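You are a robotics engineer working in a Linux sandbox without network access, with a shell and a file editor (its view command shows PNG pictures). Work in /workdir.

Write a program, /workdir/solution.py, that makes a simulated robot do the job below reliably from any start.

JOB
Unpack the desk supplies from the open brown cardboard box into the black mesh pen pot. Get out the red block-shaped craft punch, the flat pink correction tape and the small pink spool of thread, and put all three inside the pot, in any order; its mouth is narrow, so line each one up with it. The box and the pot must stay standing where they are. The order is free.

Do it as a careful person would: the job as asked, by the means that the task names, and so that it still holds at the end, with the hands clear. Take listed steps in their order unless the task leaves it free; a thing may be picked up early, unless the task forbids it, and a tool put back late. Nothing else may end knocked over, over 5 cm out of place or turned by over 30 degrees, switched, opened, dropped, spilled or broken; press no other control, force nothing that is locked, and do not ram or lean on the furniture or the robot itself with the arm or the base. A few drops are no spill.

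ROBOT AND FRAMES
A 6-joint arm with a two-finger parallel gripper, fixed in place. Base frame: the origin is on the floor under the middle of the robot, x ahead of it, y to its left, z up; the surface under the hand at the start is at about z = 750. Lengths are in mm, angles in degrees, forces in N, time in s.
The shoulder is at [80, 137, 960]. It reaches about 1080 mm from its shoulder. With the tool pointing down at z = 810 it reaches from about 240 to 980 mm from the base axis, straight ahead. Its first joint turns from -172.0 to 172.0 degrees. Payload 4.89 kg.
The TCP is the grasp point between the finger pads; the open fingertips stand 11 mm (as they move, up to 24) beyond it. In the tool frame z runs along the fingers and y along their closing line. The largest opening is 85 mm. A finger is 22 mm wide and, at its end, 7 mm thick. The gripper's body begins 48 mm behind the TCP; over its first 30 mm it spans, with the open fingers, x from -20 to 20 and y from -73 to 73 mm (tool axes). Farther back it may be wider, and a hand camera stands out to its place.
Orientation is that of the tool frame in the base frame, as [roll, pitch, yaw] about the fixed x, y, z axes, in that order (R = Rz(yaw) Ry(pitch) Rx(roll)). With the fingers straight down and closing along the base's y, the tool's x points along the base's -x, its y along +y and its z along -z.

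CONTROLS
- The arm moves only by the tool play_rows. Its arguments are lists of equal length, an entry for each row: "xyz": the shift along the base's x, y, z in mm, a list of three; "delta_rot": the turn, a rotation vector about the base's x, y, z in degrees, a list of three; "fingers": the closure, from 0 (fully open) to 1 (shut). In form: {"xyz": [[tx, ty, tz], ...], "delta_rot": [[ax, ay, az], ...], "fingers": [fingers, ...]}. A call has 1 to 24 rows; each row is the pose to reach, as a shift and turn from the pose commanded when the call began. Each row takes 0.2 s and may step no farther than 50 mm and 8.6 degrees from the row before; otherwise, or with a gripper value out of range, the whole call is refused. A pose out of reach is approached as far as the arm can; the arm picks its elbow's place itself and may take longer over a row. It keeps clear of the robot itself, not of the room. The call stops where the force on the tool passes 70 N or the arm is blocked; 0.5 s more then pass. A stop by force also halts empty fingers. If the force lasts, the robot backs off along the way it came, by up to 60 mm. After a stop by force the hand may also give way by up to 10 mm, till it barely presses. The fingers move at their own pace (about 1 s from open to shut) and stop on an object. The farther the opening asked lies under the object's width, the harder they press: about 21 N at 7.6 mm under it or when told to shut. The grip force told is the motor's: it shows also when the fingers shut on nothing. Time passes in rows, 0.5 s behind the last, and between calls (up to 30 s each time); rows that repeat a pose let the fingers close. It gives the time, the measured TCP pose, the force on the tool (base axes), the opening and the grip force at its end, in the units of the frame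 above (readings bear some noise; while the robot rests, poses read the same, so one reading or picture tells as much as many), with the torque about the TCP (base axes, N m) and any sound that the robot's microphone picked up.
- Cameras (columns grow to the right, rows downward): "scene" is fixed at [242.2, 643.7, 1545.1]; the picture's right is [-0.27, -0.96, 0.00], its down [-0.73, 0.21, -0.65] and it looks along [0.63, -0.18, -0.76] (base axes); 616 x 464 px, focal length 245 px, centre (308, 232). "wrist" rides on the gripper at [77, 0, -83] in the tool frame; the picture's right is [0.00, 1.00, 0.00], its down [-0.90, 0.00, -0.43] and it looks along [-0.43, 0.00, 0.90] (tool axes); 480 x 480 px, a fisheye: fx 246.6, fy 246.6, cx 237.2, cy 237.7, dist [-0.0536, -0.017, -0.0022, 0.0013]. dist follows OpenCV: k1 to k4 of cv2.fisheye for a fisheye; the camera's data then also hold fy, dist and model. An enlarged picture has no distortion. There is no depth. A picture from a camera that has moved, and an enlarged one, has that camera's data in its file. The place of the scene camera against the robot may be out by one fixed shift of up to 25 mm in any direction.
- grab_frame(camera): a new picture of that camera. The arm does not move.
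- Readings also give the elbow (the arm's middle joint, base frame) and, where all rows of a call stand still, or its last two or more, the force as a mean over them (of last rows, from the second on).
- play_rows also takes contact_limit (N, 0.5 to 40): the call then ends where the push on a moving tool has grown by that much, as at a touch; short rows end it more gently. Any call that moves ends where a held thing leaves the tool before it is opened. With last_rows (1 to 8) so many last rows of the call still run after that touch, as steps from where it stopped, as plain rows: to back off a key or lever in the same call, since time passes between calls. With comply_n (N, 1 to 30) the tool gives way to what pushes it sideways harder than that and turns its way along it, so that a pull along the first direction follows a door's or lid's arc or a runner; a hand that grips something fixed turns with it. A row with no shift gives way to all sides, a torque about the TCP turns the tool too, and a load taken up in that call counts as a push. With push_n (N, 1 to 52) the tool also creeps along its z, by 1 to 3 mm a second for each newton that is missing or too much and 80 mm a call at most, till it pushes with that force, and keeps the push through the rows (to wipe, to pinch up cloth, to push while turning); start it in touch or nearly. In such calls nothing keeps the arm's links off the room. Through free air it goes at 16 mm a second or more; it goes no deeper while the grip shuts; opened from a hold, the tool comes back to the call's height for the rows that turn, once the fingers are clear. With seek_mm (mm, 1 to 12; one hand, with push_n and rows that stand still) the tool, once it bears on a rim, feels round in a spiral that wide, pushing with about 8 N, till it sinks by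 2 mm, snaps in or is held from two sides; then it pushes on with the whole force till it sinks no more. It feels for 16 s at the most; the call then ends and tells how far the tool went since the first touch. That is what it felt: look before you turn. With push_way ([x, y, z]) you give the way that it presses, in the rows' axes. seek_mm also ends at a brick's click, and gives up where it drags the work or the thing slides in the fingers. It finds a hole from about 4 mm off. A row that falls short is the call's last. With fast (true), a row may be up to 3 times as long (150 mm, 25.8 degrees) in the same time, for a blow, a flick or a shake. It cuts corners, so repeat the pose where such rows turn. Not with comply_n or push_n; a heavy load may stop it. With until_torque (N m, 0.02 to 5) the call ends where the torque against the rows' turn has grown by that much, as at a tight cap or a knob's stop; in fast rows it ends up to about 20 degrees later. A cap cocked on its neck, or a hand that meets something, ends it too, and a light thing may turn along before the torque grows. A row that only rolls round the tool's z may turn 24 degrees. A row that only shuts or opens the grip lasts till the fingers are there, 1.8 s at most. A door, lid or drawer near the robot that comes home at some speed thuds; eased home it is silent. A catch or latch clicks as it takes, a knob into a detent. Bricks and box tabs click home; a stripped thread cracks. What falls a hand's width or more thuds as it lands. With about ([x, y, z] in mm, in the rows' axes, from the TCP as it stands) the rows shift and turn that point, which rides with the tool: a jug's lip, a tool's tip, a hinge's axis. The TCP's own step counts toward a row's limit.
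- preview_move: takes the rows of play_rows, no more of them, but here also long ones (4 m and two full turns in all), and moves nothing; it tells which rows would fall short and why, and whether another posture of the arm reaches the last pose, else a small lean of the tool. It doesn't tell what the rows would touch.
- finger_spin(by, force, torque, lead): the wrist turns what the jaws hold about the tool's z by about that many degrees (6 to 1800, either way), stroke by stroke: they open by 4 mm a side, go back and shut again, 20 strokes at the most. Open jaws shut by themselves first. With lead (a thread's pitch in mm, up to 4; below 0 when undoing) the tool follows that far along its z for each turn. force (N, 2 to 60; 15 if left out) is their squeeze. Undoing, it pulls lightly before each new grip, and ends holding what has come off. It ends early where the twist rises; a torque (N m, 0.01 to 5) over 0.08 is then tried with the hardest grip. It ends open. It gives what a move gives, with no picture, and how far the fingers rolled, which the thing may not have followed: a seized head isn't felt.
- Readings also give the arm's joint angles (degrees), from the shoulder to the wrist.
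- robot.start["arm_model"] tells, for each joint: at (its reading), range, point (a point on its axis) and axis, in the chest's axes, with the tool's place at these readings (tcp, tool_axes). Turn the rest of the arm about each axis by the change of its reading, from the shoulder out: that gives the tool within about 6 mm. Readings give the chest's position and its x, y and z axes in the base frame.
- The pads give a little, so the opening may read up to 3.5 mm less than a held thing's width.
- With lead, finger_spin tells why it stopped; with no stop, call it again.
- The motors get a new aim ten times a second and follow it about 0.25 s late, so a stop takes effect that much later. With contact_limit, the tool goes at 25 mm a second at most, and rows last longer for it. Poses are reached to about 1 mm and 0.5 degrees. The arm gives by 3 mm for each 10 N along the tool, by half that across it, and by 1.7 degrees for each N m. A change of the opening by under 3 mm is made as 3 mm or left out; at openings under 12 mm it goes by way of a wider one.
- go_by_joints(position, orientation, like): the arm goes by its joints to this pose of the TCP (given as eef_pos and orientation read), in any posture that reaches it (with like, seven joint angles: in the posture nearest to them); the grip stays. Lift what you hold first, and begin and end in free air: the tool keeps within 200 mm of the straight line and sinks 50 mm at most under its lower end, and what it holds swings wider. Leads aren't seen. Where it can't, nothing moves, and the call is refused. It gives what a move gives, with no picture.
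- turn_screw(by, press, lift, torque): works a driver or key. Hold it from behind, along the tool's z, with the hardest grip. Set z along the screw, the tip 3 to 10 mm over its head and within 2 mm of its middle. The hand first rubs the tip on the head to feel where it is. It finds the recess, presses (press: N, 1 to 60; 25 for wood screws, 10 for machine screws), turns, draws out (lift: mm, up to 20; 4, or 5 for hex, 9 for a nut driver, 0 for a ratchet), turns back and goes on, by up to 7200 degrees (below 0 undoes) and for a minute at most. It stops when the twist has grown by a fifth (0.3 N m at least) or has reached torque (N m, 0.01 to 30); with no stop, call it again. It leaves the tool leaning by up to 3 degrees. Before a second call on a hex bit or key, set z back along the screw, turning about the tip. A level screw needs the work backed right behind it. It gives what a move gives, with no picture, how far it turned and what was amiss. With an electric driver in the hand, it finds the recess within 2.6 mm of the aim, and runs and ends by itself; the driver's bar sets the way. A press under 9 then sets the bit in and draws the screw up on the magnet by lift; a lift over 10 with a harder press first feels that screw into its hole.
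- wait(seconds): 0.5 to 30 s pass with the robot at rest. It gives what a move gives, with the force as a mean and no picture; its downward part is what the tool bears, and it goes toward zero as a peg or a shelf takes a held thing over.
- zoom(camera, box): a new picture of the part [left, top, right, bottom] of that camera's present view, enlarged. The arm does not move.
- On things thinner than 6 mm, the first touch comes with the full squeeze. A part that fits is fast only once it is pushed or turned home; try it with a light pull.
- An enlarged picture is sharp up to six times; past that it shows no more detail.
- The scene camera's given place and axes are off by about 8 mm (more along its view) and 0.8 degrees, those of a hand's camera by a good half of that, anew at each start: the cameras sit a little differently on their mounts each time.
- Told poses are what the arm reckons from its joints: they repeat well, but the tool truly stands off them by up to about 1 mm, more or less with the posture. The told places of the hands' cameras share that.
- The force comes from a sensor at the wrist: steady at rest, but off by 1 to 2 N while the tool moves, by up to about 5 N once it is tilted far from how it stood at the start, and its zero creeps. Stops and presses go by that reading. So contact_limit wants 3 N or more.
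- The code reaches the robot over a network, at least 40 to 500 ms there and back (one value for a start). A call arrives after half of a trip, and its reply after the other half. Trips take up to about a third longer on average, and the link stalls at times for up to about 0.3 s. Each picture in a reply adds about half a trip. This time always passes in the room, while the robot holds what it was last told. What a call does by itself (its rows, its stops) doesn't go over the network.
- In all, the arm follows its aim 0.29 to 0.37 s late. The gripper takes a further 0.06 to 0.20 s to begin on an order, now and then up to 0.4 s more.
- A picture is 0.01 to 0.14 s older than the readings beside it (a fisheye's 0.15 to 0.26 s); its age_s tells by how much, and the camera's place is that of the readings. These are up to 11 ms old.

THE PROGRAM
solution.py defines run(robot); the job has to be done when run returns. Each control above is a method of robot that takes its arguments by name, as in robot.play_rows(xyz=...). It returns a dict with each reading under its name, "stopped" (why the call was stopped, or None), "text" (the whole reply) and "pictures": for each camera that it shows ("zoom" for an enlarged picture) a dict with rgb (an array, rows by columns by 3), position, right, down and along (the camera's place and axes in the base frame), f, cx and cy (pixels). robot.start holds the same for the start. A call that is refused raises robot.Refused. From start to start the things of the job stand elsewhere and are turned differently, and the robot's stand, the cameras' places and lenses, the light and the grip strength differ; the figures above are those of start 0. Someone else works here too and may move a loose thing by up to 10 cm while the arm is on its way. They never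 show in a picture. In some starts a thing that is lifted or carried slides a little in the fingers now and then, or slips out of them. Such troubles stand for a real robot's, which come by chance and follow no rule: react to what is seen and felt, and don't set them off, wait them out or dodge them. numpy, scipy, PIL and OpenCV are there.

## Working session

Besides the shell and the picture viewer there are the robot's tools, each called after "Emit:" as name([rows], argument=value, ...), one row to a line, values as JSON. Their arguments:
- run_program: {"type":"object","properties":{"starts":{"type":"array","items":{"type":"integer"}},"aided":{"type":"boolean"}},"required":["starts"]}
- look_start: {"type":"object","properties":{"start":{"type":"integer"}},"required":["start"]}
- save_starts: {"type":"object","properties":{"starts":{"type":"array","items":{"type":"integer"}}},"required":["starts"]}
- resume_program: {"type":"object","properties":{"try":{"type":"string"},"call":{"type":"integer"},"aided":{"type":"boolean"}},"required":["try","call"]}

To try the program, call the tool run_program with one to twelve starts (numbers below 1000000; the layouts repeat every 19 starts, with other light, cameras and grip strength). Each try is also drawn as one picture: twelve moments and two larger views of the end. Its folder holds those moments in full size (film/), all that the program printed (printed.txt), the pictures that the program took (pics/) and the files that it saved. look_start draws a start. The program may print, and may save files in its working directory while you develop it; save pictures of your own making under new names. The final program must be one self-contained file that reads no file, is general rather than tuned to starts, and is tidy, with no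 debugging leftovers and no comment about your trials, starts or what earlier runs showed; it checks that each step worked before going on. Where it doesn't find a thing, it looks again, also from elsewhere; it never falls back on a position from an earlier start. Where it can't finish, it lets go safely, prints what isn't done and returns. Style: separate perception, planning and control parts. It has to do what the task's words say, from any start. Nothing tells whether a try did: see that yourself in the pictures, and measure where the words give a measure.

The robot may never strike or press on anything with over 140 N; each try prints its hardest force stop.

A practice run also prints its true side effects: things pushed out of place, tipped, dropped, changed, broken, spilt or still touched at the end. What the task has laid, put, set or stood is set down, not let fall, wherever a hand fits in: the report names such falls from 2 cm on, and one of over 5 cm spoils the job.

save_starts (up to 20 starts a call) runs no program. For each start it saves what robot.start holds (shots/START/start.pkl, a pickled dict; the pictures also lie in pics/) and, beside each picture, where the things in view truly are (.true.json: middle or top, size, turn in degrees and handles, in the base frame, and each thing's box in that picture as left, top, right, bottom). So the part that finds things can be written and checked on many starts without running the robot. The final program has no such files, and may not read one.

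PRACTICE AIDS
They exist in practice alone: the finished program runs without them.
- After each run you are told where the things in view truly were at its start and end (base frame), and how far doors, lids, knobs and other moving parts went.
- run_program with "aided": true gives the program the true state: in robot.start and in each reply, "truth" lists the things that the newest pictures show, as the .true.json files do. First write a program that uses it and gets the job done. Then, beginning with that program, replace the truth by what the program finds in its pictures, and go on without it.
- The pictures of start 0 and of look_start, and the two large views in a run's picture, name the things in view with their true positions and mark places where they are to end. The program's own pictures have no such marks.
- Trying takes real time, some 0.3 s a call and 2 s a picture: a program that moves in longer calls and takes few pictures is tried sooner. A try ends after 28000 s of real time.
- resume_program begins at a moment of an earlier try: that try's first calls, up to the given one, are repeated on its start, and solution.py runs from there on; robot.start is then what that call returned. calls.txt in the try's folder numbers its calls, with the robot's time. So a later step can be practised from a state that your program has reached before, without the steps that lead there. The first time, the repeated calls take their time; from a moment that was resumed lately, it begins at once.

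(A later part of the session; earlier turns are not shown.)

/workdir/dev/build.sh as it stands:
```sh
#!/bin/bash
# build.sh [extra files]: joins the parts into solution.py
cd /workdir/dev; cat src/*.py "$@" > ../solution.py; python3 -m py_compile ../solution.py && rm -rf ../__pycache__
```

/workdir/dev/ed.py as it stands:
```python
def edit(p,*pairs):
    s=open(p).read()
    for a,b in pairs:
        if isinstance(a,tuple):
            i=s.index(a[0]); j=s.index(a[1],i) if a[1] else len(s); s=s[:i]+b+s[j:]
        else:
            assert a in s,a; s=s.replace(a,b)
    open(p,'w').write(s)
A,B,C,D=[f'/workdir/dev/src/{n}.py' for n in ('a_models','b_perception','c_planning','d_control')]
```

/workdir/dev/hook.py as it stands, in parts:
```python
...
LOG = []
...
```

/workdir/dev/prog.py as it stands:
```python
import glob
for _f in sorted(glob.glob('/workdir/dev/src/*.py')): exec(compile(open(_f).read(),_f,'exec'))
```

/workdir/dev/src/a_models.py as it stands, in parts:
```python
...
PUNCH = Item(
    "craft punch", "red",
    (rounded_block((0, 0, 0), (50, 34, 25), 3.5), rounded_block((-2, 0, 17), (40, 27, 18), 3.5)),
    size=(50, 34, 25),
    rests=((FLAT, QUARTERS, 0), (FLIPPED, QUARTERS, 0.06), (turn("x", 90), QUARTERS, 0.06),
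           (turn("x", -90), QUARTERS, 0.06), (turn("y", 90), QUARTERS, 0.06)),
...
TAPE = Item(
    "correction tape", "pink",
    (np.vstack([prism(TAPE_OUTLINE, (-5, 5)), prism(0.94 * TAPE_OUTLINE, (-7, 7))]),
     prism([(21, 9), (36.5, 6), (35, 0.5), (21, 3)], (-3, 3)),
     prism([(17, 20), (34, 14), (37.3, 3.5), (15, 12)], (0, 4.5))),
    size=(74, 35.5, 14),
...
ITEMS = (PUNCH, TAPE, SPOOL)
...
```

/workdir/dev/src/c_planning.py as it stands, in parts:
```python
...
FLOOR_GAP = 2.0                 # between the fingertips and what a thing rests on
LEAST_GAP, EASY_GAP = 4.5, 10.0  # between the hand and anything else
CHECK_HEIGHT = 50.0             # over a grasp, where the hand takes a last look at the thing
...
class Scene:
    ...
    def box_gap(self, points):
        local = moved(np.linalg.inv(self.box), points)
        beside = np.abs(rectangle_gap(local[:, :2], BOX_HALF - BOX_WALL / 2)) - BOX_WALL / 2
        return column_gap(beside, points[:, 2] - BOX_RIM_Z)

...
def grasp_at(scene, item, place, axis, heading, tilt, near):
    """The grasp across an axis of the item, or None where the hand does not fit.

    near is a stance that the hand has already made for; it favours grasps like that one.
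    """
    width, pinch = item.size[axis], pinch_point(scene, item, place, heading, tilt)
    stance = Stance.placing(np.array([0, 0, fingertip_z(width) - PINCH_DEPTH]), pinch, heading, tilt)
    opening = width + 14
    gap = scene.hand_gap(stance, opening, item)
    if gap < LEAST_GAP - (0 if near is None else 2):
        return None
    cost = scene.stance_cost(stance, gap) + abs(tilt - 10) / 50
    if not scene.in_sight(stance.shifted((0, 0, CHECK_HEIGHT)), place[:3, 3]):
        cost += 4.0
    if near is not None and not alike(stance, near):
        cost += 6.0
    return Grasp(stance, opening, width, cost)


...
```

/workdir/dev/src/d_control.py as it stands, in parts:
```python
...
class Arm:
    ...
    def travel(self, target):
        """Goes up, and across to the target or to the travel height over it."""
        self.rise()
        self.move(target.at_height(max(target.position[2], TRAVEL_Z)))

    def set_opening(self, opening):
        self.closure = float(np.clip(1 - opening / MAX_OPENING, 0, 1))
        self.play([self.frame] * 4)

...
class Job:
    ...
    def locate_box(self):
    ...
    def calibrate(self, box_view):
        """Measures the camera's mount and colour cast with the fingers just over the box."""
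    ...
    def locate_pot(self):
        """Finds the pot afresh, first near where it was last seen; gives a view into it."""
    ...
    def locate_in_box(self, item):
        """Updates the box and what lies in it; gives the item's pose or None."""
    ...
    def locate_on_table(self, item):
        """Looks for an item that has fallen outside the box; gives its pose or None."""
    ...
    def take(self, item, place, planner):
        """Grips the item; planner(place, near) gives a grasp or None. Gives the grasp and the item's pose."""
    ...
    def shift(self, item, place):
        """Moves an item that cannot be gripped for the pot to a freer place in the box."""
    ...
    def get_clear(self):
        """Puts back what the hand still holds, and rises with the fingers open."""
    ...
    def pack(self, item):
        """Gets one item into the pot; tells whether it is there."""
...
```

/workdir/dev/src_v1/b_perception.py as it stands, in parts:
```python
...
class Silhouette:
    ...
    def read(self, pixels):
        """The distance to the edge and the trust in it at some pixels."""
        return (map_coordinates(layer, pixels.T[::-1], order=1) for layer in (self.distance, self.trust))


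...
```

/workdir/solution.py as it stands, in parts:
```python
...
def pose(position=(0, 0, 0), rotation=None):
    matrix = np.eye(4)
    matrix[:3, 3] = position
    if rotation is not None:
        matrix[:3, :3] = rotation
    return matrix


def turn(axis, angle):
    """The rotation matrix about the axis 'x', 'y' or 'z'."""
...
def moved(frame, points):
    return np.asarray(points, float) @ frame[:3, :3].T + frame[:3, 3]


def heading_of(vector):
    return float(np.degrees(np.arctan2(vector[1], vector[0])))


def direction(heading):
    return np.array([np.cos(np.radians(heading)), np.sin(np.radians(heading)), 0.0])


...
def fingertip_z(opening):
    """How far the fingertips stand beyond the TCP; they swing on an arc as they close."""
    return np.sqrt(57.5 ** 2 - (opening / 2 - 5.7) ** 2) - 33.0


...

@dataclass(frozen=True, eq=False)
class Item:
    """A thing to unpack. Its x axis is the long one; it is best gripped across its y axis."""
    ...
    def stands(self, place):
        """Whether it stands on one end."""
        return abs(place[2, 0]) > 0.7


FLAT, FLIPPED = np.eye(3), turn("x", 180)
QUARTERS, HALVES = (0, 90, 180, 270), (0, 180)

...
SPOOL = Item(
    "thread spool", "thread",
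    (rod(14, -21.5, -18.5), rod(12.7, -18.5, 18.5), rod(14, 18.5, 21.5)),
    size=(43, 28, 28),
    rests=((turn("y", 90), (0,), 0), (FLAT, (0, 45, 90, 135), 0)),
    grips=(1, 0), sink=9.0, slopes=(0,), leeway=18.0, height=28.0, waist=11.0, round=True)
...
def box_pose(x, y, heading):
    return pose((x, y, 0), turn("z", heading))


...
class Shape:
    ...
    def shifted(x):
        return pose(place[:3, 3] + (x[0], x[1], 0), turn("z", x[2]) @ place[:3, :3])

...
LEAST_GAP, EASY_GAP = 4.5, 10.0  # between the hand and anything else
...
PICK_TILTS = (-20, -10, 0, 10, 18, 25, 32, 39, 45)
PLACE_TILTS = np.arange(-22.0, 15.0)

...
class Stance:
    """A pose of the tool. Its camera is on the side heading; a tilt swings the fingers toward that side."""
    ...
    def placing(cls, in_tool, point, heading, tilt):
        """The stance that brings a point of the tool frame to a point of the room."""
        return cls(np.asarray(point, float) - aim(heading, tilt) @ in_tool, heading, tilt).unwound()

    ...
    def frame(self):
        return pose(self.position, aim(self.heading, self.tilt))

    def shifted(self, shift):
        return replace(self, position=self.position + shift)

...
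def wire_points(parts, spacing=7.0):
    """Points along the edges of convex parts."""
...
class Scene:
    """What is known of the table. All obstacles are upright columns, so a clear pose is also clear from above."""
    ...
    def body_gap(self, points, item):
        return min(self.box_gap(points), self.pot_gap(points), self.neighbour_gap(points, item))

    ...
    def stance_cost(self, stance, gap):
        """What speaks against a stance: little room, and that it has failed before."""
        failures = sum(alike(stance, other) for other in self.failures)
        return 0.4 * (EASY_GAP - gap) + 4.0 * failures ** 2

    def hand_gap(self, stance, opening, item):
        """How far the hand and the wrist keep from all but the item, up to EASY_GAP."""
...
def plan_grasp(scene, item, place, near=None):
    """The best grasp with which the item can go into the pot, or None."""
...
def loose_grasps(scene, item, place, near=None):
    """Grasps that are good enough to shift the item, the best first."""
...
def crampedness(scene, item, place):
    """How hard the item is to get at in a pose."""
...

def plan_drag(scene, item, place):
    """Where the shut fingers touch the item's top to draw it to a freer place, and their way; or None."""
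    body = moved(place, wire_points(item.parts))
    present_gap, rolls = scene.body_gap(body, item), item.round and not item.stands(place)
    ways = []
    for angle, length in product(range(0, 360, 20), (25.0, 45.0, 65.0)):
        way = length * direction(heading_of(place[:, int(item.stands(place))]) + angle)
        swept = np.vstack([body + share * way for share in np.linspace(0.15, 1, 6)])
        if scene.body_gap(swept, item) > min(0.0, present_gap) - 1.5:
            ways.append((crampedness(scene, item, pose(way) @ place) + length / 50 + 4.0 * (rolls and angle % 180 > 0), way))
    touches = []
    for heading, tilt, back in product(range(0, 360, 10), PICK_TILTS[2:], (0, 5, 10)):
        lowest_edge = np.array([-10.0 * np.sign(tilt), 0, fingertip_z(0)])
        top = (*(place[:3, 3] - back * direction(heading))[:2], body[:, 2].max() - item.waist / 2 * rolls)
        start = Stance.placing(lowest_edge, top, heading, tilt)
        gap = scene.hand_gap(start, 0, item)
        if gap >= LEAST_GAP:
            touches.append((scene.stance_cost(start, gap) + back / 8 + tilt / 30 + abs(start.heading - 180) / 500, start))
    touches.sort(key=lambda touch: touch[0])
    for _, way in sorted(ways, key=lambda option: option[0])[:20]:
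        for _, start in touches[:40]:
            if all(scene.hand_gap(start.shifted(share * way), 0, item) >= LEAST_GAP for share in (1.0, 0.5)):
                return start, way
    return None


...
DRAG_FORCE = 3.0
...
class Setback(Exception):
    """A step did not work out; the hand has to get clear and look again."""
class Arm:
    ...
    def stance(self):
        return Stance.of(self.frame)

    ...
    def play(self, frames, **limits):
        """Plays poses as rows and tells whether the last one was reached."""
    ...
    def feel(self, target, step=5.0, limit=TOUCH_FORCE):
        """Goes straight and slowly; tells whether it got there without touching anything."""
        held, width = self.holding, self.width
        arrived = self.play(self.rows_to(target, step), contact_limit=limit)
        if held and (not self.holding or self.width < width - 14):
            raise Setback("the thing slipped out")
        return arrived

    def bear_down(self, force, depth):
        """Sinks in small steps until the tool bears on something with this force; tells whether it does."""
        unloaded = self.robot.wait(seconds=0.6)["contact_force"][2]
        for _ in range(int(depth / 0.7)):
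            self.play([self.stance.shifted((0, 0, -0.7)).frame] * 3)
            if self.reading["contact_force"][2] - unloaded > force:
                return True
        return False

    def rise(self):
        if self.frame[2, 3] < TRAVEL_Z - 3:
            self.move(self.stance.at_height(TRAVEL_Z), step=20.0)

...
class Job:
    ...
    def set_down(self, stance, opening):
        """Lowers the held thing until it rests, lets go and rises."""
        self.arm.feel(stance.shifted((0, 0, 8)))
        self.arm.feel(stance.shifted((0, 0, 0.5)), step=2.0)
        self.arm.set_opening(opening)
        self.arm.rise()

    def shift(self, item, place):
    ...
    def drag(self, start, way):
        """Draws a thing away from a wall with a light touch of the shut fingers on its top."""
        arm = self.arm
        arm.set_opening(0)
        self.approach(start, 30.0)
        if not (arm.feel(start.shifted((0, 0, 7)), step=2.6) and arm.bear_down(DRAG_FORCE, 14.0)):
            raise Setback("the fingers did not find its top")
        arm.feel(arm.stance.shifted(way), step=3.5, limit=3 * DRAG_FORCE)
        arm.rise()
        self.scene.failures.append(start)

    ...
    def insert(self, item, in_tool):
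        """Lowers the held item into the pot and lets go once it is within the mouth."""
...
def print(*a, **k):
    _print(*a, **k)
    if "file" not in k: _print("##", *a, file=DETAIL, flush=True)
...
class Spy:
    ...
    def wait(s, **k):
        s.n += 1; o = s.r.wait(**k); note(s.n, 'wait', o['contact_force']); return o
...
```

View /tmp/a.png

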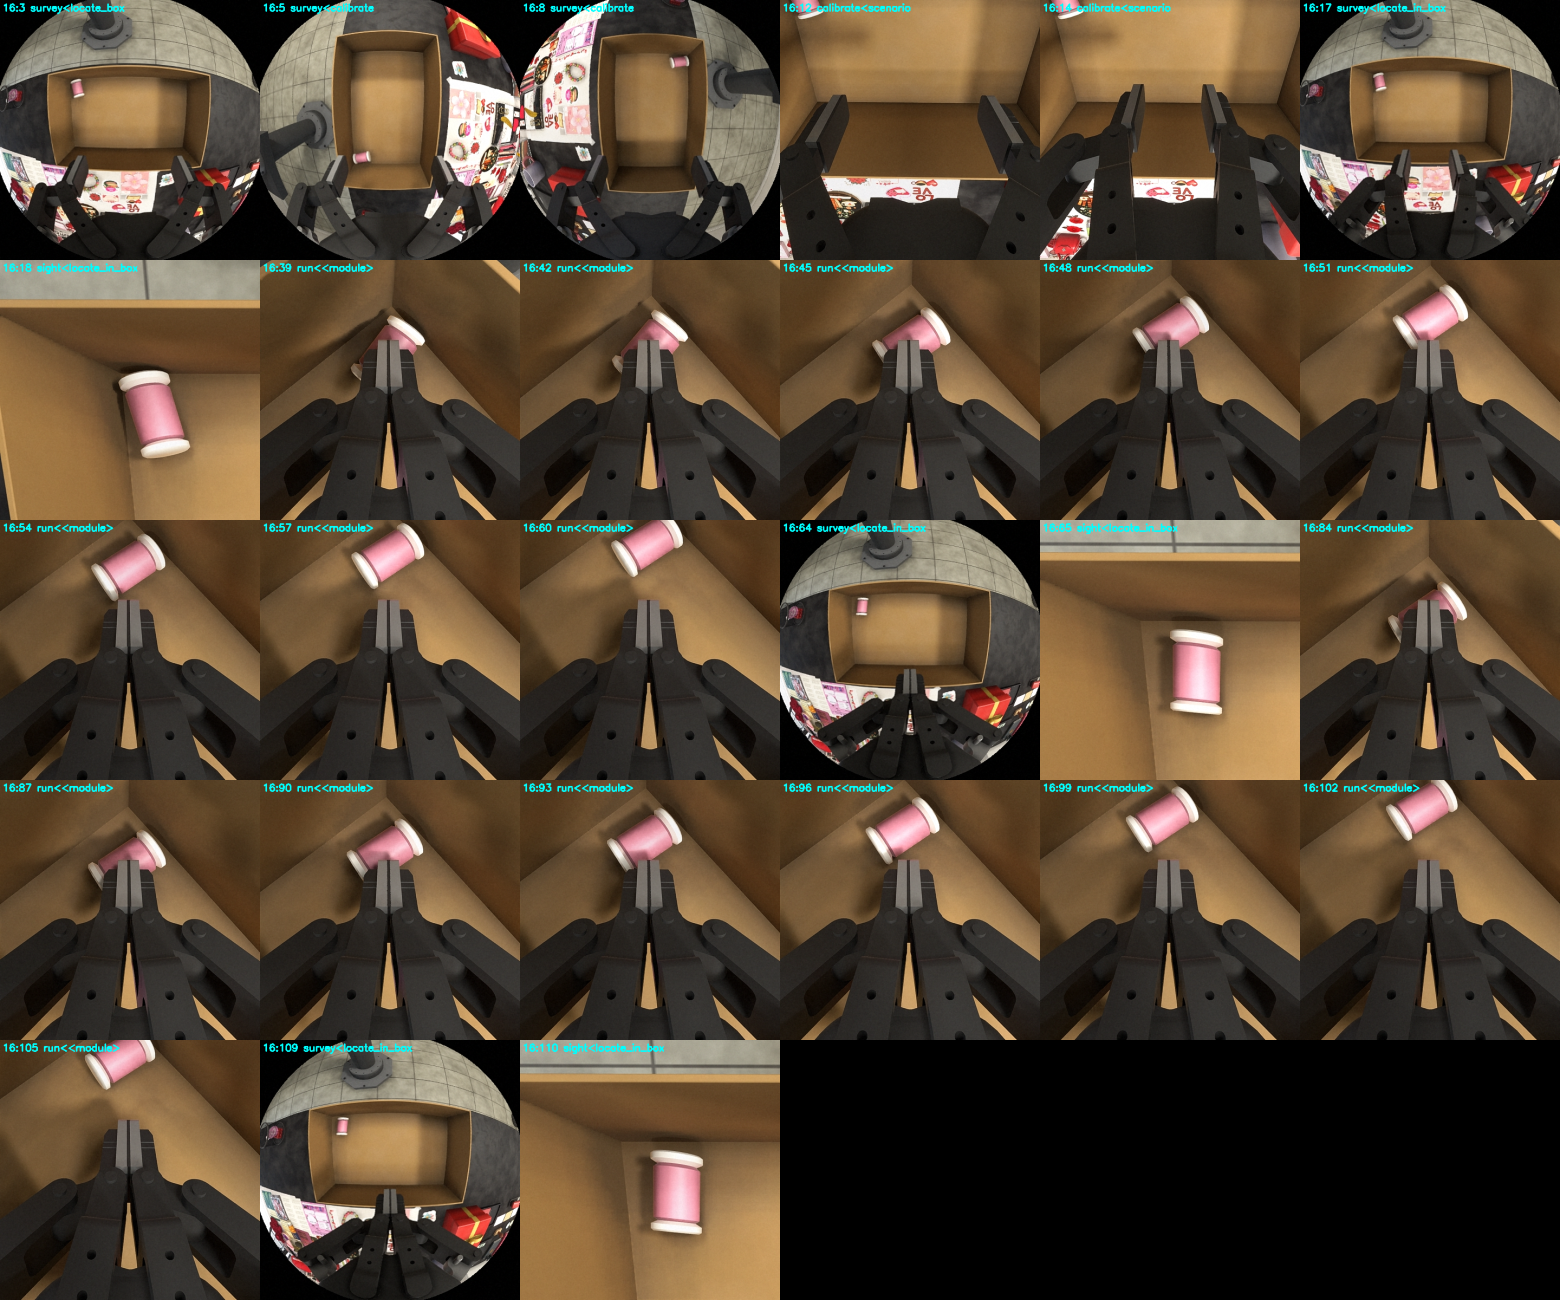

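```bash
cd /workdir/dev && cp -r src src_v2 && cat t_plan.py && cat > e1.py <<'EOF'
from ed import *
edit(C, (("def plan_drag(", "@dataclass\nclass Insertion"), '''def drag_ways(scene, item, place):
    """Free ways along which the item can be drawn, the most useful first. A lying spool is best rolled."""
    body = moved(place, wire_points(item.parts))
    present_gap, ways = scene.body_gap(body, item), []
    for angle, length in product(range(0, 360, 15), (25.0, 45.0, 65.0)):
        way = length * direction(heading_of(place[:, int(item.stands(place))]) + angle)
        swept = np.vstack([body + share * way for share in np.linspace(0.15, 1, 6)])
        if scene.body_gap(swept, item) > min(0.0, present_gap) - 1.5:
            sliding = item.rolls(place) * abs(direction(angle)[0])
            ways.append((crampedness(scene, item, pose(way) @ place) + length / 50 + 6 * sliding, way))
    return [way for _, way in sorted(ways, key=lambda option: option[0])]


def plan_drag(scene, item, place):
    """Where the shut fingers touch the item's top to draw it to a freer place, and their way; or None.

    What rolls is touched behind its top, since the fingers gain on it.
    """
    rolls = item.rolls(place)
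    top = np.array([*place[:2, 3], moved(place, item.points)[:, 2].max() - rolls * item.waist / 2])
    for way in drag_ways(scene, item, place)[:12]:
        touches = []
        for heading, tilt, ahead in product(range(0, 360, 10), DRAG_TILTS, (-8, -4, 0, 3) if rolls else (0, 5, 10)):
            lowest_edge = np.array([-10.0 * np.sign(tilt), 0, fingertip_z(0)])
            start = Stance.placing(lowest_edge, top + ahead * way / np.linalg.norm(way), heading, tilt)
            gap = scene.hand_gap(start, 0, item)
            if gap >= LEAST_GAP:
                cost = scene.stance_cost(start, gap) + ahead / (2 if rolls else 8) + tilt / 30
                touches.append((cost + abs(start.heading - 180) / 500, start))
        for _, start in sorted(touches, key=lambda touch: touch[0])[:40]:
            if all(scene.hand_gap(start.shifted(share * way), 0, item) >= LEAST_GAP for share in (1.0, 0.5)):
                return start, way
    return None


'''),
("PLACE_TILTS = np", "DRAG_TILTS = (0, 10, 18, 25, 32, 39, 45, 51)\nPLACE_TILTS = np"))
edit(A, ('''        return abs(place[2, 0]) > 0.7
''', '''        return abs(place[2, 0]) > 0.7

    def rolls(self, place):
        return self.round and not self.stands(place)
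'''))
edit(D, (("    def bear_down(", "    def rise(self)"), '''    def rake(self, way, lowest_z):
        """Draws the fingertips along a way in small steps, bearing lightly on what lies under them."""
        unloaded = np.array(self.robot.wait(seconds=0.6)["contact_force"])
        left = steps = int(np.linalg.norm(way) / 2.5)
        force = np.zeros(3)
        for _ in range(steps + 50):
            room = self.frame[2, 3] - lowest_z
            goes_on = force[2] < 3 * DRAG_FORCE and (force[2] > DRAG_FORCE / 2 or room < 0.1)
            rise = np.clip((force[2] - DRAG_FORCE) / 5, -room, 1.5)
            played = self.play([self.stance.shifted(goes_on * way / steps + (0, 0, rise)).frame] * 3)
            force, left = self.reading["contact_force"] - unloaded, left - goes_on
            if not played or not left or np.linalg.norm(force[:2]) > 4 * DRAG_FORCE:
                return

'''),
(("        if not (arm.feel(start.shifted((0, 0, 7))", "        arm.rise()\n        self.scene.failures"), '''        if not arm.feel(start.shifted((0, 0, 6)), step=2.6):
            raise Setback("the fingers touched something over it")
        arm.rake(way, start.position[2] - 4)
'''))
EOF
python3 e1.py && ./build.sh && cat > t_corner.py <<'EOF'
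import sys,time; sys.path.insert(0,'/workdir')
from solution import *
for bx in ((691,200,0),(600,-100,10)):
  box=box_pose(*bx)
  for sx,sy in ((-1,-1),(1,1),(1,-1)):
    for dx,dy,ang in ((21.6,14.1,0),(14.1,21.6,90),(25.2,25.2,45),(25.2,25.2,-45),(21.6,35,0),(35,21.6,90),(21.6,55,0)):
        sc=Scene(box=box,pot=np.array([613.,bx[1]-386]))
        place=box@pose((sx*(92.5-dx),sy*(152.5-dy),767),turn('z',ang*sx*sy))
        sc.loose={SPOOL:place}; t=time.time()
        g=plan_grasp(sc,SPOOL,place); lg=loose_grasps(sc,SPOOL,place); p=plan_drag(sc,SPOOL,place)
        s=''
        if p:
            st,way=p; tip=moved(st.frame,[-10*np.sign(st.tilt),0,fingertip_z(0)])
            s=f"h{st.heading:.0f} t{st.tilt} ahead {(tip-place[:3,3])@way/np.linalg.norm(way):.0f} len {np.linalg.norm(way):.0f} axial {abs(way@place[:3,0])/np.linalg.norm(way):.2f} gap {sc.hand_gap(st,0,SPOOL):.1f}"
        print(sx,sy,dx,dy,ang,bool(g),len(lg),s,f"{time.time()-t:.1f}s")
EOF
OMP_NUM_THREADS=1 python3 t_corner.py
```

```text
from prog import *
import time,sys
from collections import Counter
from multiprocessing import Pool
def initial(bx,by):
    return {PUNCH:pose((bx,by,765.5)),TAPE:pose((bx,by-91,760),turn('z',-67)),SPOOL:pose((bx,by+85,774.5),turn('y',90))}
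def sample(rng,k,mode):
    bx,by=rng.choice([590,640,690]),rng.choice([150,200,250])
    sc=Scene(box_pose(bx,by,0),np.array([bx+rng.uniform(-95,95),by-rng.uniform(265,500)]),initial(bx,by))
    it=ITEMS[k]
    for o in ITEMS[:k]: del sc.loose[o]; sc.packed.append(o)
    while 1:
        p=sc.loose[it].copy()
        if mode=='move': p[:3,3]+=direction(rng.uniform(0,360))*rng.uniform(50,100)
        else:
            rests=it.rests if it is PUNCH else it.rests[:2]
            R=rests[rng.integers(len(rests))][0] if rng.random()<.3 else it.rests[1 if it is SPOOL else 0][0]
            p[:3,:3]=turn('z',rng.uniform(0,360))@R
            if mode=='corner': p[:2,3]=(bx+rng.choice([-1,1])*rng.uniform(45,80),by+rng.choice([-1,1])*rng.uniform(105,140))
            elif mode=='fall': p[:2,3]=(bx+rng.uniform(-80,80),by+rng.uniform(-140,140))
            else: p[:2,3]=(bx+rng.uniform(-90,90),rng.uniform(sc.pot[1]-60,by-160))
            p[2,3]=sc.floor_at(p[:3,3])-np.min(it.points@p[2,:3])
        b=moved(p,wire_points(it.parts))
        ins=all(in_box(sc.box,q,-3) for q in moved(p,it.points)[::3])
        if (ins if mode!='table' else not in_box(sc.box,p[:3,3],10)) and sc.body_gap(b,it)>0: return sc,it,p
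def story(a):
    seed,k,mode=a; rng=np.random.default_rng(seed); sc,it,p=sample(rng,k,mode); out=[]; t0=time.time()
    d=f"{it.name} {mode} {(p[:2,3]-sc.box[:2,3]).round()} h{heading_of(p[:,0]):.0f} z{p[2,3]:.0f} zz{p[2,2]:.0f} nb{sc.neighbour_gap(moved(p,it.points),it):.0f} seed {seed}"
    for n in range(6):
        sc.loose[it]=p
        g=plan_grasp(sc,it,p)
        if g:
            i=plan_insertion(sc,it,np.linalg.inv(g.stance.frame)@p,g.width-it.waist)
            out.append('take' if i else 'NOINS'); break
        r=None; G=loose_grasps(sc,it,p)
        if G:
            F=free_places(sc,it,p)
            for g in G[:15]:
                r=plan_shift(sc,it,p,g,F)
                if r: break
        if r:
            p=r[0].frame@np.linalg.inv(g.stance.frame)@p; out.append('shift'); continue
        r=plan_drag(sc,it,p)
        if not r: out.append('FAIL'); break
        way=r[1]; tag='drag'
        if it.round and not it.stands(p) and abs(way@p[:3,0])<.99*np.linalg.norm(way):
            ax=(way@p[:3,0])*p[:3,0]; side=way-ax; f=min(1,20/np.linalg.norm(side)); way=f*(ax+.6*side); tag='roll'
        p=pose(way)@p; out.append(tag)
    return it.name,mode,' '.join(out),d,time.time()-t0
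if __name__=='__main__':
  sc=Scene(box_pose(640,200,0),np.array([730.,-64]),initial(640,200))
  for it in ITEMS:
    g=plan_grasp(sc,it,sc.loose[it]); print(it.name,g)
    i=plan_insertion(sc,it,np.linalg.inv(g.stance.frame)@sc.loose[it],g.width-it.waist); print('   ',i)
    del sc.loose[it]; sc.packed.append(it)
  N=int(sys.argv[1]); jobs=[(s*12+k*4+m,k,mode) for s in range(N) for k in range(3) for m,mode in enumerate(('move','fall','corner','table'))]
  with Pool() as P: R=P.map(story,jobs,chunksize=2)
  C={}
  for n,m,o,d,t in R:
      C.setdefault((n,m),Counter())[o]+=1
      if not o.endswith('take'): print(d,':',o)
  for k in sorted(C): print(k,dict(C[k].most_common()))
  print('max time',max(r[4] for r in R))
-1 -1 21.6 14.1 0 False 0  8.1s
-1 -1 14.1 21.6 90 False 0  6.4s
-1 -1 25.2 25.2 45 False 0 h230 t45 ahead 0 len 65 axial 1.00 gap 5.0 1.4s
-1 -1 25.2 25.2 -45 False 0 h230 t51 ahead -8 len 65 axial 0.26 gap 4.6 1.4s
-1 -1 21.6 35 0 False 0 h220 t51 ahead -8 len 65 axial 0.26 gap 5.8 1.0s
-1 -1 35 21.6 90 False 0 h230 t45 ahead -8 len 45 axial 0.00 gap 6.6 2.1s
-1 -1 21.6 55 0 False 0 h220 t45 ahead -4 len 65 axial 0.50 gap 4.6 1.1s
1 1 21.6 14.1 0 False 0  7.8s
1 1 14.1 21.6 90 False 0  8.6s
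1 1 25.2 25.2 45 False 0  6.7s
1 1 25.2 25.2 -45 False 0  7.1s
1 1 21.6 35 0 False 0 h40 t39 ahead 0 len 65 axial 0.26 gap 5.4 1.2s
1 1 35 21.6 90 False 0 h50 t39 ahead -4 len 45 axial 0.00 gap 5.4 2.4s
1 1 21.6 55 0 False 0 h40 t45 ahead 0 len 65 axial 0.50 gap 6.0 1.1s
1 -1 21.6 14.1 0 False 0  6.2s
1 -1 14.1 21.6 90 False 0  6.7s
1 -1 25.2 25.2 45 False 0 h310 t45 ahead 0 len 65 axial 1.00 gap 5.0 1.7s
1 -1 25.2 25.2 -45 False 0 h310 t45 ahead 0 len 65 axial 0.26 gap 5.0 2.1s
1 -1 21.6 35 0 False 0 h320 t45 ahead -4 len 65 axial 0.50 gap 4.6 1.7s
1 -1 35 21.6 90 False 0 h310 t45 ahead -8 len 45 axial 0.00 gap 6.6 3.7s
1 -1 21.6 55 0 False 0 h320 t45 ahead -4 len 65 axial 0.50 gap 4.6 1.6s
-1 -1 21.6 14.1 0 False 0  8.4s
-1 -1 14.1 21.6 90 False 0  11.4s
-1 -1 25.2 25.2 45 False 0 h240 t45 ahead 0 len 65 axial 1.00 gap 5.0 1.2s
-1 -1 25.2 25.2 -45 False 0 h240 t51 ahead -8 len 65 axial 0.26 gap 4.6 1.0s
-1 -1 21.6 35 0 False 0 h230 t51 ahead -8 len 65 axial 0.26 gap 5.8 1.2s
-1 -1 35 21.6 90 False 0 h240 t45 ahead -8 len 45 axial 0.00 gap 6.6 2.3s
-1 -1 21.6 55 0 False 0 h230 t45 ahead -4 len 65 axial 0.50 gap 4.6 1.2s
1 1 21.6 14.1 0 False 0  9.4s
1 1 14.1 21.6 90 False 0  8.2s
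1 1 25.2 25.2 45 False 0 h60 t45 ahead 0 len 65 axial 1.00 gap 5.0 1.2s
1 1 25.2 25.2 -45 False 0 h60 t51 ahead -8 len 65 axial 0.26 gap 4.6 1.7s
1 1 21.6 35 0 False 0 h50 t51 ahead -8 len 65 axial 0.26 gap 5.8 1.8s
1 1 35 21.6 90 False 0 h60 t45 ahead -8 len 45 axial 0.00 gap 6.6 2.8s
1 1 21.6 55 0 False 0 h50 t45 ahead -4 len 65 axial 0.50 gap 4.6 1.4s
1 -1 21.6 14.1 0 False 0  6.4s
1 -1 14.1 21.6 90 False 0  6.9s
1 -1 25.2 25.2 45 False 0  6.3s
1 -1 25.2 25.2 -45 False 0  6.0s
1 -1 21.6 35 0 False 0 h-20 t45 ahead 3 len 45 axial 0.50 gap 4.8 3.7s
1 -1 35 21.6 90 False 0 h320 t39 ahead 0 len 45 axial 0.50 gap 5.4 3.7s
1 -1 21.6 55 0 False 0 h-10 t32 ahead 3 len 65 axial 0.50 gap 4.9 1.2s
```

```bash
cd /workdir/dev && cat > e1.py <<'EOF'
from ed import *
edit(C, (("    rolls = item.rolls(place)\n    top", "@dataclass\nclass Insertion"), '''    rolls = item.rolls(place)
    top = np.array([*place[:2, 3], moved(place, item.points)[:, 2].max() - rolls * item.waist / 2])
    touches = []
    for heading, tilt, back in product(range(0, 360, 8), DRAG_TILTS, (-10, -5, 0, 4, 8, 12)):
        lowest_edge, offset = np.array([-10.0 * np.sign(tilt), 0, fingertip_z(0)]), -back * direction(heading)
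        start = Stance.placing(lowest_edge, top + offset, heading, tilt)
        gap = scene.hand_gap(start, 0, item) if rolls or back >= 0 else 0.0
        if gap >= TIGHT_GAP:
            cost = scene.stance_cost(start, gap) + abs(back) / 8 + tilt / 30 + abs(start.heading - 180) / 500
            touches.append((cost, offset, start))
    for way in drag_ways(scene, item, place)[:20]:
        touches.sort(key=lambda touch: touch[0] + rolls * 0.6 * (touch[1] @ way) / np.linalg.norm(way))
        for *_, start in touches[:40]:
            if all(scene.hand_gap(start.shifted(share * way), 0, item) >= TIGHT_GAP for share in (1.0, 0.5)):
                return start, way
    return None


'''),
("LEAST_GAP, EASY_GAP = 4.5, 10.0  # between the hand and anything else", "TIGHT_GAP, LEAST_GAP, EASY_GAP = 2.5, 4.5, 10.0     # between the hand and anything else"),
("gap < LEAST_GAP - (0 if near is None else 2)", "gap < (LEAST_GAP if near is None else TIGHT_GAP)"))
edit(D, ("start.shifted((0, 0, 6)), step=2.6", "start.shifted((0, 0, 9)), step=2.6"))
EOF
python3 e1.py && ./build.sh && OMP_NUM_THREADS=1 python3 t_corner.py
```

```text
-1 -1 21.6 14.1 0 False 0 h224 t51 ahead 3 len 65 axial 0.26 gap 3.5 2.2s
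-1 -1 14.1 21.6 90 False 0 h224 t45 ahead 6 len 45 axial 0.00 gap 5.1 1.7s
-1 -1 25.2 25.2 45 False 0 h224 t45 ahead -10 len 65 axial 1.00 gap 3.3 1.6s
-1 -1 25.2 25.2 -45 False 0 h224 t51 ahead -10 len 65 axial 0.26 gap 4.5 1.6s
-1 -1 21.6 35 0 False 0 h224 t51 ahead -4 len 65 axial 0.26 gap 4.5 1.4s
-1 -1 35 21.6 90 False 0 h232 t39 ahead 0 len 45 axial 0.00 gap 5.3 1.6s
-1 -1 21.6 55 0 False 0 h224 t51 ahead -5 len 65 axial 0.50 gap 4.5 1.4s
1 1 21.6 14.1 0 False 0 h48 t39 ahead 7 len 65 axial 0.26 gap 3.8 1.3s
1 1 14.1 21.6 90 False 0 h40 t39 ahead 9 len 25 axial 0.00 gap 3.8 1.4s
1 1 25.2 25.2 45 False 0 h48 t39 ahead 4 len 65 axial 1.00 gap 4.7 1.4s
1 1 25.2 25.2 -45 False 0 h48 t39 ahead 4 len 65 axial 0.26 gap 4.7 1.4s
1 1 21.6 35 0 False 0 h40 t39 ahead 0 len 65 axial 0.26 gap 5.4 1.3s
1 1 35 21.6 90 False 0 h56 t45 ahead 0 len 45 axial 0.00 gap 6.0 1.5s
1 1 21.6 55 0 False 0 h40 t45 ahead -5 len 65 axial 0.50 gap 2.8 1.4s
1 -1 21.6 14.1 0 False 0 h312 t45 ahead 6 len 65 axial 0.00 gap 5.2 1.3s
1 -1 14.1 21.6 90 False 0 h312 t45 ahead 8 len 45 axial 0.00 gap 4.6 1.6s
1 -1 25.2 25.2 45 False 0 h312 t45 ahead -5 len 65 axial 1.00 gap 4.3 1.6s
1 -1 25.2 25.2 -45 False 0 h312 t45 ahead -5 len 65 axial 0.26 gap 4.3 2.3s
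1 -1 21.6 35 0 False 0 h320 t45 ahead -5 len 65 axial 0.50 gap 2.8 1.8s
1 -1 35 21.6 90 False 0 h304 t45 ahead 0 len 45 axial 0.00 gap 6.3 1.7s
1 -1 21.6 55 0 False 0 h320 t45 ahead -5 len 65 axial 0.50 gap 2.8 1.3s
-1 -1 21.6 14.1 0 False 0 h232 t51 ahead 3 len 65 axial 0.26 gap 3.5 1.6s
-1 -1 14.1 21.6 90 False 0 h232 t39 ahead 6 len 45 axial 0.00 gap 3.8 1.6s
-1 -1 25.2 25.2 45 False 0 h240 t45 ahead 0 len 65 axial 1.00 gap 5.0 1.6s
-1 -1 25.2 25.2 -45 False 0 h240 t51 ahead -10 len 65 axial 0.26 gap 3.7 1.7s
-1 -1 21.6 35 0 False 0 h232 t51 ahead -4 len 65 axial 0.26 gap 4.3 1.7s
-1 -1 35 21.6 90 False 0 h248 t51 ahead -3 len 45 axial 0.00 gap 3.5 1.6s
-1 -1 21.6 55 0 False 0 h240 t51 ahead -5 len 65 axial 0.50 gap 3.3 1.7s
1 1 21.6 14.1 0 False 0 h56 t51 ahead 3 len 65 axial 0.26 gap 3.5 1.6s
1 1 14.1 21.6 90 False 0 h56 t45 ahead 6 len 45 axial 0.00 gap 4.8 1.7s
1 1 25.2 25.2 45 False 0 h56 t45 ahead -10 len 65 axial 1.00 gap 3.3 1.6s
1 1 25.2 25.2 -45 False 0 h56 t51 ahead -10 len 65 axial 0.26 gap 4.5 1.6s
1 1 21.6 35 0 False 0 h56 t51 ahead -4 len 65 axial 0.26 gap 4.8 1.6s
1 1 35 21.6 90 False 0 h72 t45 ahead 7 len 65 axial 0.50 gap 3.5 1.7s
1 1 21.6 55 0 False 0 h56 t51 ahead -5 len 65 axial 0.50 gap 4.8 1.6s
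1 -1 21.6 14.1 0 False 0 h320 t39 ahead 11 len 65 axial 0.26 gap 3.8 1.6s
1 -1 14.1 21.6 90 False 0  1.5s
1 -1 25.2 25.2 45 False 0 h320 t39 ahead 8 len 65 axial 1.00 gap 4.8 1.4s
1 -1 25.2 25.2 -45 False 0 h320 t39 ahead 8 len 65 axial 0.26 gap 4.8 1.5s
1 -1 21.6 35 0 False 0 h320 t39 ahead 11 len 65 axial 0.26 gap 3.8 1.6s
1 -1 35 21.6 90 False 0 h312 t39 ahead 4 len 45 axial 0.00 gap 4.4 1.8s
1 -1 21.6 55 0 False 0 h-16 t39 ahead 0 len 65 axial 0.50 gap 4.8 1.8s
```

```bash
cd /workdir/dev && cat > sc_corner.py <<'EOF'
def true_of(job, item):
    t = LOG_last(item.name); b = LOG_last("sachets stock box")
    return f"{moved(np.linalg.inv(job.scene.box), t['centre']).round().astype(int).tolist()} y{t['yaw']:.0f} t{t['tilt']} box{b['centre'][:2]}" if t else None
def LOG_last(name):
    for e in LOG[::-1]:
        if e["kind"] == "pic" and name in e["truth"]: return e["truth"][name]
def recover(job, item):
    arm, scene = job.arm, job.scene
    scene.failures = []
    for k in range(10):
        job.attempt = None
        try:
            place = job.locate_in_box(item)
            place = job.locate_on_table(item) if place is None else place
            if place is None: print("LOST"); return None
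            print("  ", k, true_of(job, item), end=" ")
            if plan_grasp(scene, item, place) is None:
                job.shift(item, place); print("shifted" if job.attempt is None else f"dragged h{job.attempt.heading:.0f} t{job.attempt.tilt:.0f}"); continue
            g, place = job.take(item, place, lambda place, near: plan_grasp(scene, item, place, near))
            print(f"taken h{g.stance.heading:.0f} t{g.stance.tilt:.0f} w{arm.width}")
            return np.linalg.inv(arm.frame) @ place
        except Setback as e:
            print("setback", e)
            if job.attempt: scene.failures.append(job.attempt)
            job.get_clear()
    print("STUCK")
def drop(job, item, in_tool, sx, sy, inset):
    arm, scene = job.arm, job.scene
    best = None
    for heading, tilt, z in product(range(0, 360, 15), (0, 15, 30, 45), range(775, 900, 8)):
        s = Stance.placing(in_tool[:3, 3], moved(scene.box, (sx * (92.5 - inset), sy * (152.5 - inset), z)), heading, tilt)
        if (best is None or z < best[0]) and scene.box_gap(moved(s.frame @ in_tool, item.points)) > 1.5 and scene.hand_gap(s, arm.width + 16, item) > 3: best = z, s
    print("drop", sx, sy, best[0], best[1].heading, best[1].tilt)
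    try:
        arm.travel(best[1]); arm.feel(best[1])
    except Setback as e: print("setback", e)
    arm.set_opening(min(85, arm.width + 16)); arm.rise()
def scenario(job):
    arm, scene = job.arm, job.scene
    arm.set_opening(85); job.calibrate(job.locate_box()); job.locate_pot(); scene.packed = PACKED
    for sx, sy, inset in CORNERS:
        in_tool = recover(job, WHAT)
        if in_tool is None or not sx: break
        drop(job, WHAT, in_tool, sx, sy, inset)
    job.get_clear()
EOF
cat > cfg.py <<'EOF'
PACKED = [PUNCH, TAPE]; WHAT = SPOOL; CORNERS = [(1, 1, 28), (1, -1, 28), (-1, 1, 28), (0, 0, 0)]
EOF
./build.sh hook.py cfg.py sc_corner.py
```

```text
(no output)
```

Emit:
resume_program(try="011_start16", call=98, aided=true)

```text
start 16: the program ran to its end; ended at 1138 s after 517 calls; force stops 0; side effects: none; picture: runs/015_start16/film.png
truly, at the start (base frame, mm): correction tape middle [690.0, 110.0, 760.0], turned -90.0 degrees; pen pot middle [615.0, -186.0, 799.0], turned -16.0 degrees; craft punch middle [690.0, 200.0, 765.0], turned -90.0 degrees; thread spool middle [690.0, 285.0, 774.0], turned -90.0 degrees
truly, at the end (base frame, mm): correction tape middle [607.0, -185.0, 798.0], turned -105.0 degrees; pen pot middle [613.0, -186.0, 799.0], turned -16.0 degrees; craft punch middle [610.0, -188.0, 766.0], turned -15.0 degrees; thread spool middle [642.0, 258.0, 767.0], turned 89.0 degrees; sachets stock box middle [691.0, 200.0, 808.0], turned 0.0 degrees; torn sticker middle [895.0, 322.0, 750.0], turned -78.0 degrees; blossom note pack middle [917.0, 219.0, 751.0], turned -90.0 degrees; reading sticker middle [918.0, 144.0, 750.0], turned -90.0 degrees; box lid middle [935.0, 445.0, 847.0],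 turned -90.0 degrees; bead bracelet middle [910.0, 76.0, 755.0], turned -90.0 degrees; gift box middle [935.0, 445.0, 798.0], turned -90.0 degrees; coffee sticker middle [977.0, 220.0, 751.0], turned -90.0 degrees; library card sticker middle [977.0, 139.0, 750.0], turned -90.0 degrees; bouquet sticker middle [976.0, 84.0, 750.0], turned -90.0 degrees; love sticker middle [1028.0, 218.0, 750.0], turned -90.0 degrees; flower ruler middle [951.0, 24.0, 751.0], turned -89.0 degrees
truly, parts that move: punch button slides from 0 (shut) to 6 (open) mm: -0 at the start, -0 to -0 on the way, -0 at the end
   0 [-68, -127, 767] y104 t90 box[690.0, 200.0] dragged h224 t51
   1 [-69, -111, 767] y96 t90 box[690.0, 200.0] dragged h224 t51
   2 [-66, -96, 767] y87 t90 box[690.0, 200.0] dragged h224 t51
   3 [-65, -77, 767] y-93 t90 box[691.0, 200.0] taken h176 t10 w16.5
drop 1 1 871 360.0 0
   0 [57, 125, 767] y92 t90 box[691.0, 200.0] dragged h48 t39
   1 [57, 78, 767] y-89 t90 box[690.0, 200.0] taken h182 t-20 w16.5
drop 1 -1 871 15.0 0
   0 [65, -33, 767] y92 t90 box[690.0, 200.0] taken h183 t-20 w16.5
drop -1 1 871 360.0 0
   0 [-50, 125, 767] y-91 t90 box[690.0, 200.0] dragged h120 t51
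   1 [-51, 99, 767] y-91 t90 box[690.0, 200.0] dragged h128 t45
   2 [-50, 81, 767] y89 t90 box[691.0, 200.0] dragged h136 t32
   3 [-49, 59, 767] y89 t90 box[691.0, 200.0] taken h179 t18 w16.5
calls 517 t 1137.4 real 1122
```

```bash
cd /workdir/dev && python3 - <<'EOF'
s=open('sc_corner.py').read()
s=s[:s.index('def scenario(job):')]+'''def scenario(job):
    arm, scene = job.arm, job.scene
    rng = np.random.default_rng(int(arm.lens["rgb"].sum()))
    arm.set_opening(85); job.calibrate(job.locate_box()); job.pot_before = job.locate_pot(), scene.pot
    for item in ITEMS:
        print(item.name)
        for n in range(DROPS):
            in_tool = recover(job, item)
            if in_tool is None: break
            drop(job, item, in_tool, rng.choice([-1, 1]), rng.choice([-1, 1]), {PUNCH: 33, TAPE: 42, SPOOL: 26}[item])
        print("  pack from", end=" "); job.locate_in_box(item); print(true_of(job, item))
        if job.pack(item): scene.packed.append(item)
    job.get_clear(); print([i.name for i in scene.packed])
'''
open('sc_corner2.py','w').write(s)
EOF
echo "DROPS = 2" > cfg.py; ./build.sh hook.py cfg.py sc_corner2.py
```

```text
(no output)
```

Emit:
run_program(starts=[2,11], aided=true)

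```text
start 2: the program ran to its end; ended at 1532 s after 660 calls; force stops 0; side effects: none; picture: runs/016_start2/film.png
truly, at the start (base frame, mm): correction tape middle [640.0, 110.0, 760.0], turned -90.0 degrees; pen pot middle [661.0, -82.0, 799.0], turned 42.0 degrees; craft punch middle [640.0, 200.0, 765.0], turned -90.0 degrees; thread spool middle [640.0, 285.0, 774.0], turned -90.0 degrees; sachets stock box middle [640.0, 200.0, 808.0], turned 0.0 degrees; punch button middle [638.0, 200.0, 785.0], slid to -0.0 (shut 0.0, open 6.0)
truly, at the end (base frame, mm): correction tape middle [663.0, -85.0, 812.0], turned 61.0 degrees; pen pot middle [661.0, -83.0, 799.0], turned 42.0 degrees; craft punch middle [661.0, -75.0, 779.0], turned 3.0 degrees; thread spool middle [661.0, -86.0, 833.0], turned 56.0 degrees; punch button middle [660.0, -56.0, 781.0], slid to -0.0 (shut 0.0, open 6.0); sachets stock box middle [641.0, 199.0, 808.0], turned 0.0 degrees; review notepad middle [879.0, -52.0, 752.0], turned -89.0 degrees; bead bracelet middle [860.0, 76.0, 755.0], turned -90.0 degrees; flower ruler middle [901.0, 24.0, 751.0], turned -89.0 degrees; chilli sticker sheet middle [889.0, -170.0, 750.0], its own corners [[798.0, -110.0, 750.0], [801.0, -233.0, 751.0], [980.0, -230.0, 750.0], [977.0, -106.0, 750.0]], 100% lying open; reading sticker middle [868.0, 144.0, 750.0], turned -90.0 degrees; bouquet sticker middle [926.0, 84.0, 750.0], turned -90.0 degrees; blossom note pack middle [867.0, 219.0, 751.0], turned -90.0 degrees; tube cap middle [921.0, -225.0, 764.0], turned 87.0 degrees; library card sticker middle [927.0, 139.0, 750.0], turned -90.0 degrees; dark rose sticker middle [979.0, -15.0, 750.0], turned -90.0 degrees
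truly, parts that move: punch button slides from 0 (shut) to 6 (open) mm: -0 at the start, -0 to -0 on the way, -0 at the end
99.0] setback the fingers touched something over it
   7 [42, -123, 778] y36 t90 box[641.0, 199.0] setback the fingers touched something over it
   8 [42, -123, 778] y36 t90 box[641.0, 199.0] setback the fingers touched something over it
   9 [42, -123, 778] y36 t90 box[641.0, 199.0] setback the fingers touched something over it
STUCK
  pack from [43, -123, 778] y36 t90 box[641.0, 199.0]
The craft punch: the fingers touched something over it.
The craft punch: the fingers touched something over it.
The craft punch: the fingers touched something over it.
The craft punch: the fingers touched something over it.
The craft punch: the fingers touched something over it.
The craft punch: the fingers touched something over it.
The craft punch: the fingers touched something over it.
The craft punch: the fingers touched something over it.
The craft punch: the fingers touched something over it.
The craft punch: the fingers touched something over it.
The craft punch: the fingers touched something over it.
The craft punch: the fingers touched something over it.
The craft punch: the fingers touched something over it.
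The craft punch: the fingers touched something over it.
The craft punch: the fingers touched something over it.
The craft punch: the fingers touched something over it.
The craft punch: the fingers touched something over it.
The craft punch: the fingers touched something over it.
correction tape
   0 [-20, -67, 760] y-87 t0 box[641.0, 199.0] shifted
   1 [-1, -58, 760] y-117 t0 box[641.0, 199.0] taken h265 t32 w34.5
drop 1 1 775 30.0 45
setback stopped in row 10: the held thing left the tool; the commanded pose is now the measured one
   0 [7, 18, 760] y-175 t0 box[641.0, 199.0] taken h28 t10 w34.5
drop -1 -1 775 210.0 45
setback stopped in row 7: the held thing left the tool; the commanded pose is now the measured one
  pack from [4, 17, 760] y-174 t0 box[641.0, 199.0]
The correction tape: stopped in row 9: the held thing left the tool; the commanded pose is now the measured one.
thread spool
   0 [-1, 86, 774] y-90 t0 box[641.0, 199.0] taken h89 t45 w27.5
drop -1 1 863 135.0 45
   0 [-66, 126, 774] y-44 t0 box[641.0, 199.0] dragged h128 t51
   1 [-47, 101, 767] y38 t90 box[641.0, 199.0] taken h128 t32 w16.5
drop 1 -1 871 180.0 0
setback stopped in row 6: the held thing left the tool; the commanded pose is now the measured one
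  pack from [-63, 122, 767] y38 t90 box[641.0, 199.0]
['craft punch', 'correction tape', 'thread spool']
calls 660 t 1531.8 real 1936

start 11: the program ran to its end; ended at 1710 s after 774 calls; force stops 0; side effects: none; picture: runs/016_start11/film.png
truly, at the start (base frame, mm): correction tape middle [640.0, 110.0, 760.0], turned -90.0 degrees; pen pot middle [676.0, -315.0, 799.0], turned 16.0 degrees; craft punch middle [640.0, 200.0, 765.0], turned -90.0 degrees; thread spool middle [640.0, 285.0, 774.0], turned -90.0 degrees
truly, at the end (base frame, mm): correction tape middle [677.0, -314.0, 796.0], turned -109.0 degrees; pen pot middle [678.0, -315.0, 799.0], turned 15.0 degrees; craft punch middle [671.0, -305.0, 771.0], turned -56.0 degrees; thread spool middle [688.0, -321.0, 814.0], turned -12.0 degrees; eye patch sachet middle [870.0, -285.0, 754.0], turned -85.0 degrees; face mask sachet middle [879.0, -375.0, 751.0], turned -88.0 degrees; chilli sticker sheet middle [889.0, -170.0, 750.0], its own corners [[798.0, -110.0, 750.0], [801.0, -233.0, 751.0], [979.0, -230.0, 750.0], [977.0, -107.0, 750.0]], 100% lying open; tube cap middle [921.0, -225.0, 764.0], turned 87.0 degrees; review notepad middle [879.0, -52.0, 752.0], turned -89.0 degrees; hand cream tube middle [977.0, -228.0, 760.0], turned 87.0 degrees; lip mask sachet middle [992.0, -285.0, 752.0], turned -89.0 degrees; towel bear middle [1024.0, -397.0, 772.0]; flower ruler middle [901.0, 24.0, 751.0], turned -89.0 degrees; cushion sticker middle [985.0, -62.0, 750.0], turned -90.0 degrees; shower steamer middle [1046.0, -326.0, 760.0], turned -90.0 degrees; bead bracelet middle [860.0, 76.0, 755.0], turned -90.0 degrees
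truly, parts that move: punch button slides from 0 (shut) to 6 (open) mm: -0 at the start, -0 to -0 on the way, -0 at the end
craft punch
   0 [0, 0, 765] y-90 t0 box[640.0, 200.0] setback it is no longer between the fingers
   1 [-60, 74, 765] y-86 t0 box[640.0, 200.0] taken h364 t-10 w34.0
drop -1 -1 775 225.0 45
   0 [-63, -121, 780] y135 t48 box[640.0, 200.0] setback the fingers touched something over it
   1 [-63, -121, 780] y135 t47 box[640.0, 200.0] setback the fingers touched something over it
   2 [-63, -121, 780] y135 t47 box[640.0, 200.0] setback the fingers touched something over it
   3 [-63, -121, 780] y135 t47 box[640.0, 200.0] setback the fingers touched something over it
   4 [-63, -121, 780] y135 t46 box[640.0, 200.0] setback the fingers touched something over it
   5 [-63, -121, 780] y135 t46 box[640.0, 200.0] setback the fingers touched something over it
   6 [-62, -121, 779] y134 t44 box[640.0, 199.0] setback the fingers touched something over it
   7 [-62, -121, 779] y134 t43 box[640.0, 199.0] dragged h232 t39
   8 [-46, -112, 765] y142 t0 box[640.0, 199.0] taken h233 t25 w34.0
drop 1 -1 775 315.0 45
  pack from [55, -131, 778] y-132 t90 box[640.0, 199.0]
The craft punch: the fingers touched something over it.
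The craft punch: the fingers touched something over it.
The craft punch: the fingers touched something over it.
The craft punch: the fingers touched something over it.
The craft punch: it does not lie as it did.
The craft punch: stopped in row 6: the held thing left the tool; the commanded pose is now the measured one.
The craft punch: it does not lie as it did.
The craft punch: it did not go into the pot's mouth.
correction tape
   0 [1, -89, 760] y-90 t0 box[640.0, 199.0] taken h293 t25 w34.4
drop 1 1 775 30.0 45
   0 [55, 111, 760] y6 t0 box[640.0, 199.0] dragged h48 t32
   1 [61, 87, 760] y6 t0 box[640.0, 199.0] taken h29 t25 w34.4
drop -1 1 775 135.0 30
  pack from [-48, 113, 760] y109 t0 box[640.0, 199.0]
thread spool
   0 [2, 85, 774] y-90 t0 box[640.0, 199.0] taken h91 t45 w27.6
drop -1 1 863 315.0 0
   0 [-27, 84, 767] y-136 t90 box[640.0, 199.0] taken h315 t-10 w16.7
drop 1 -1 871 60.00000000000001 45
setback stopped in row 10: the held thing left the tool; the commanded pose is now the measured one
  pack from [-50, 107, 767] y-135 t90 box[640.0, 199.0]
['craft punch', 'correction tape', 'thread spool']
calls 774 t 1710.0 real 2239
```

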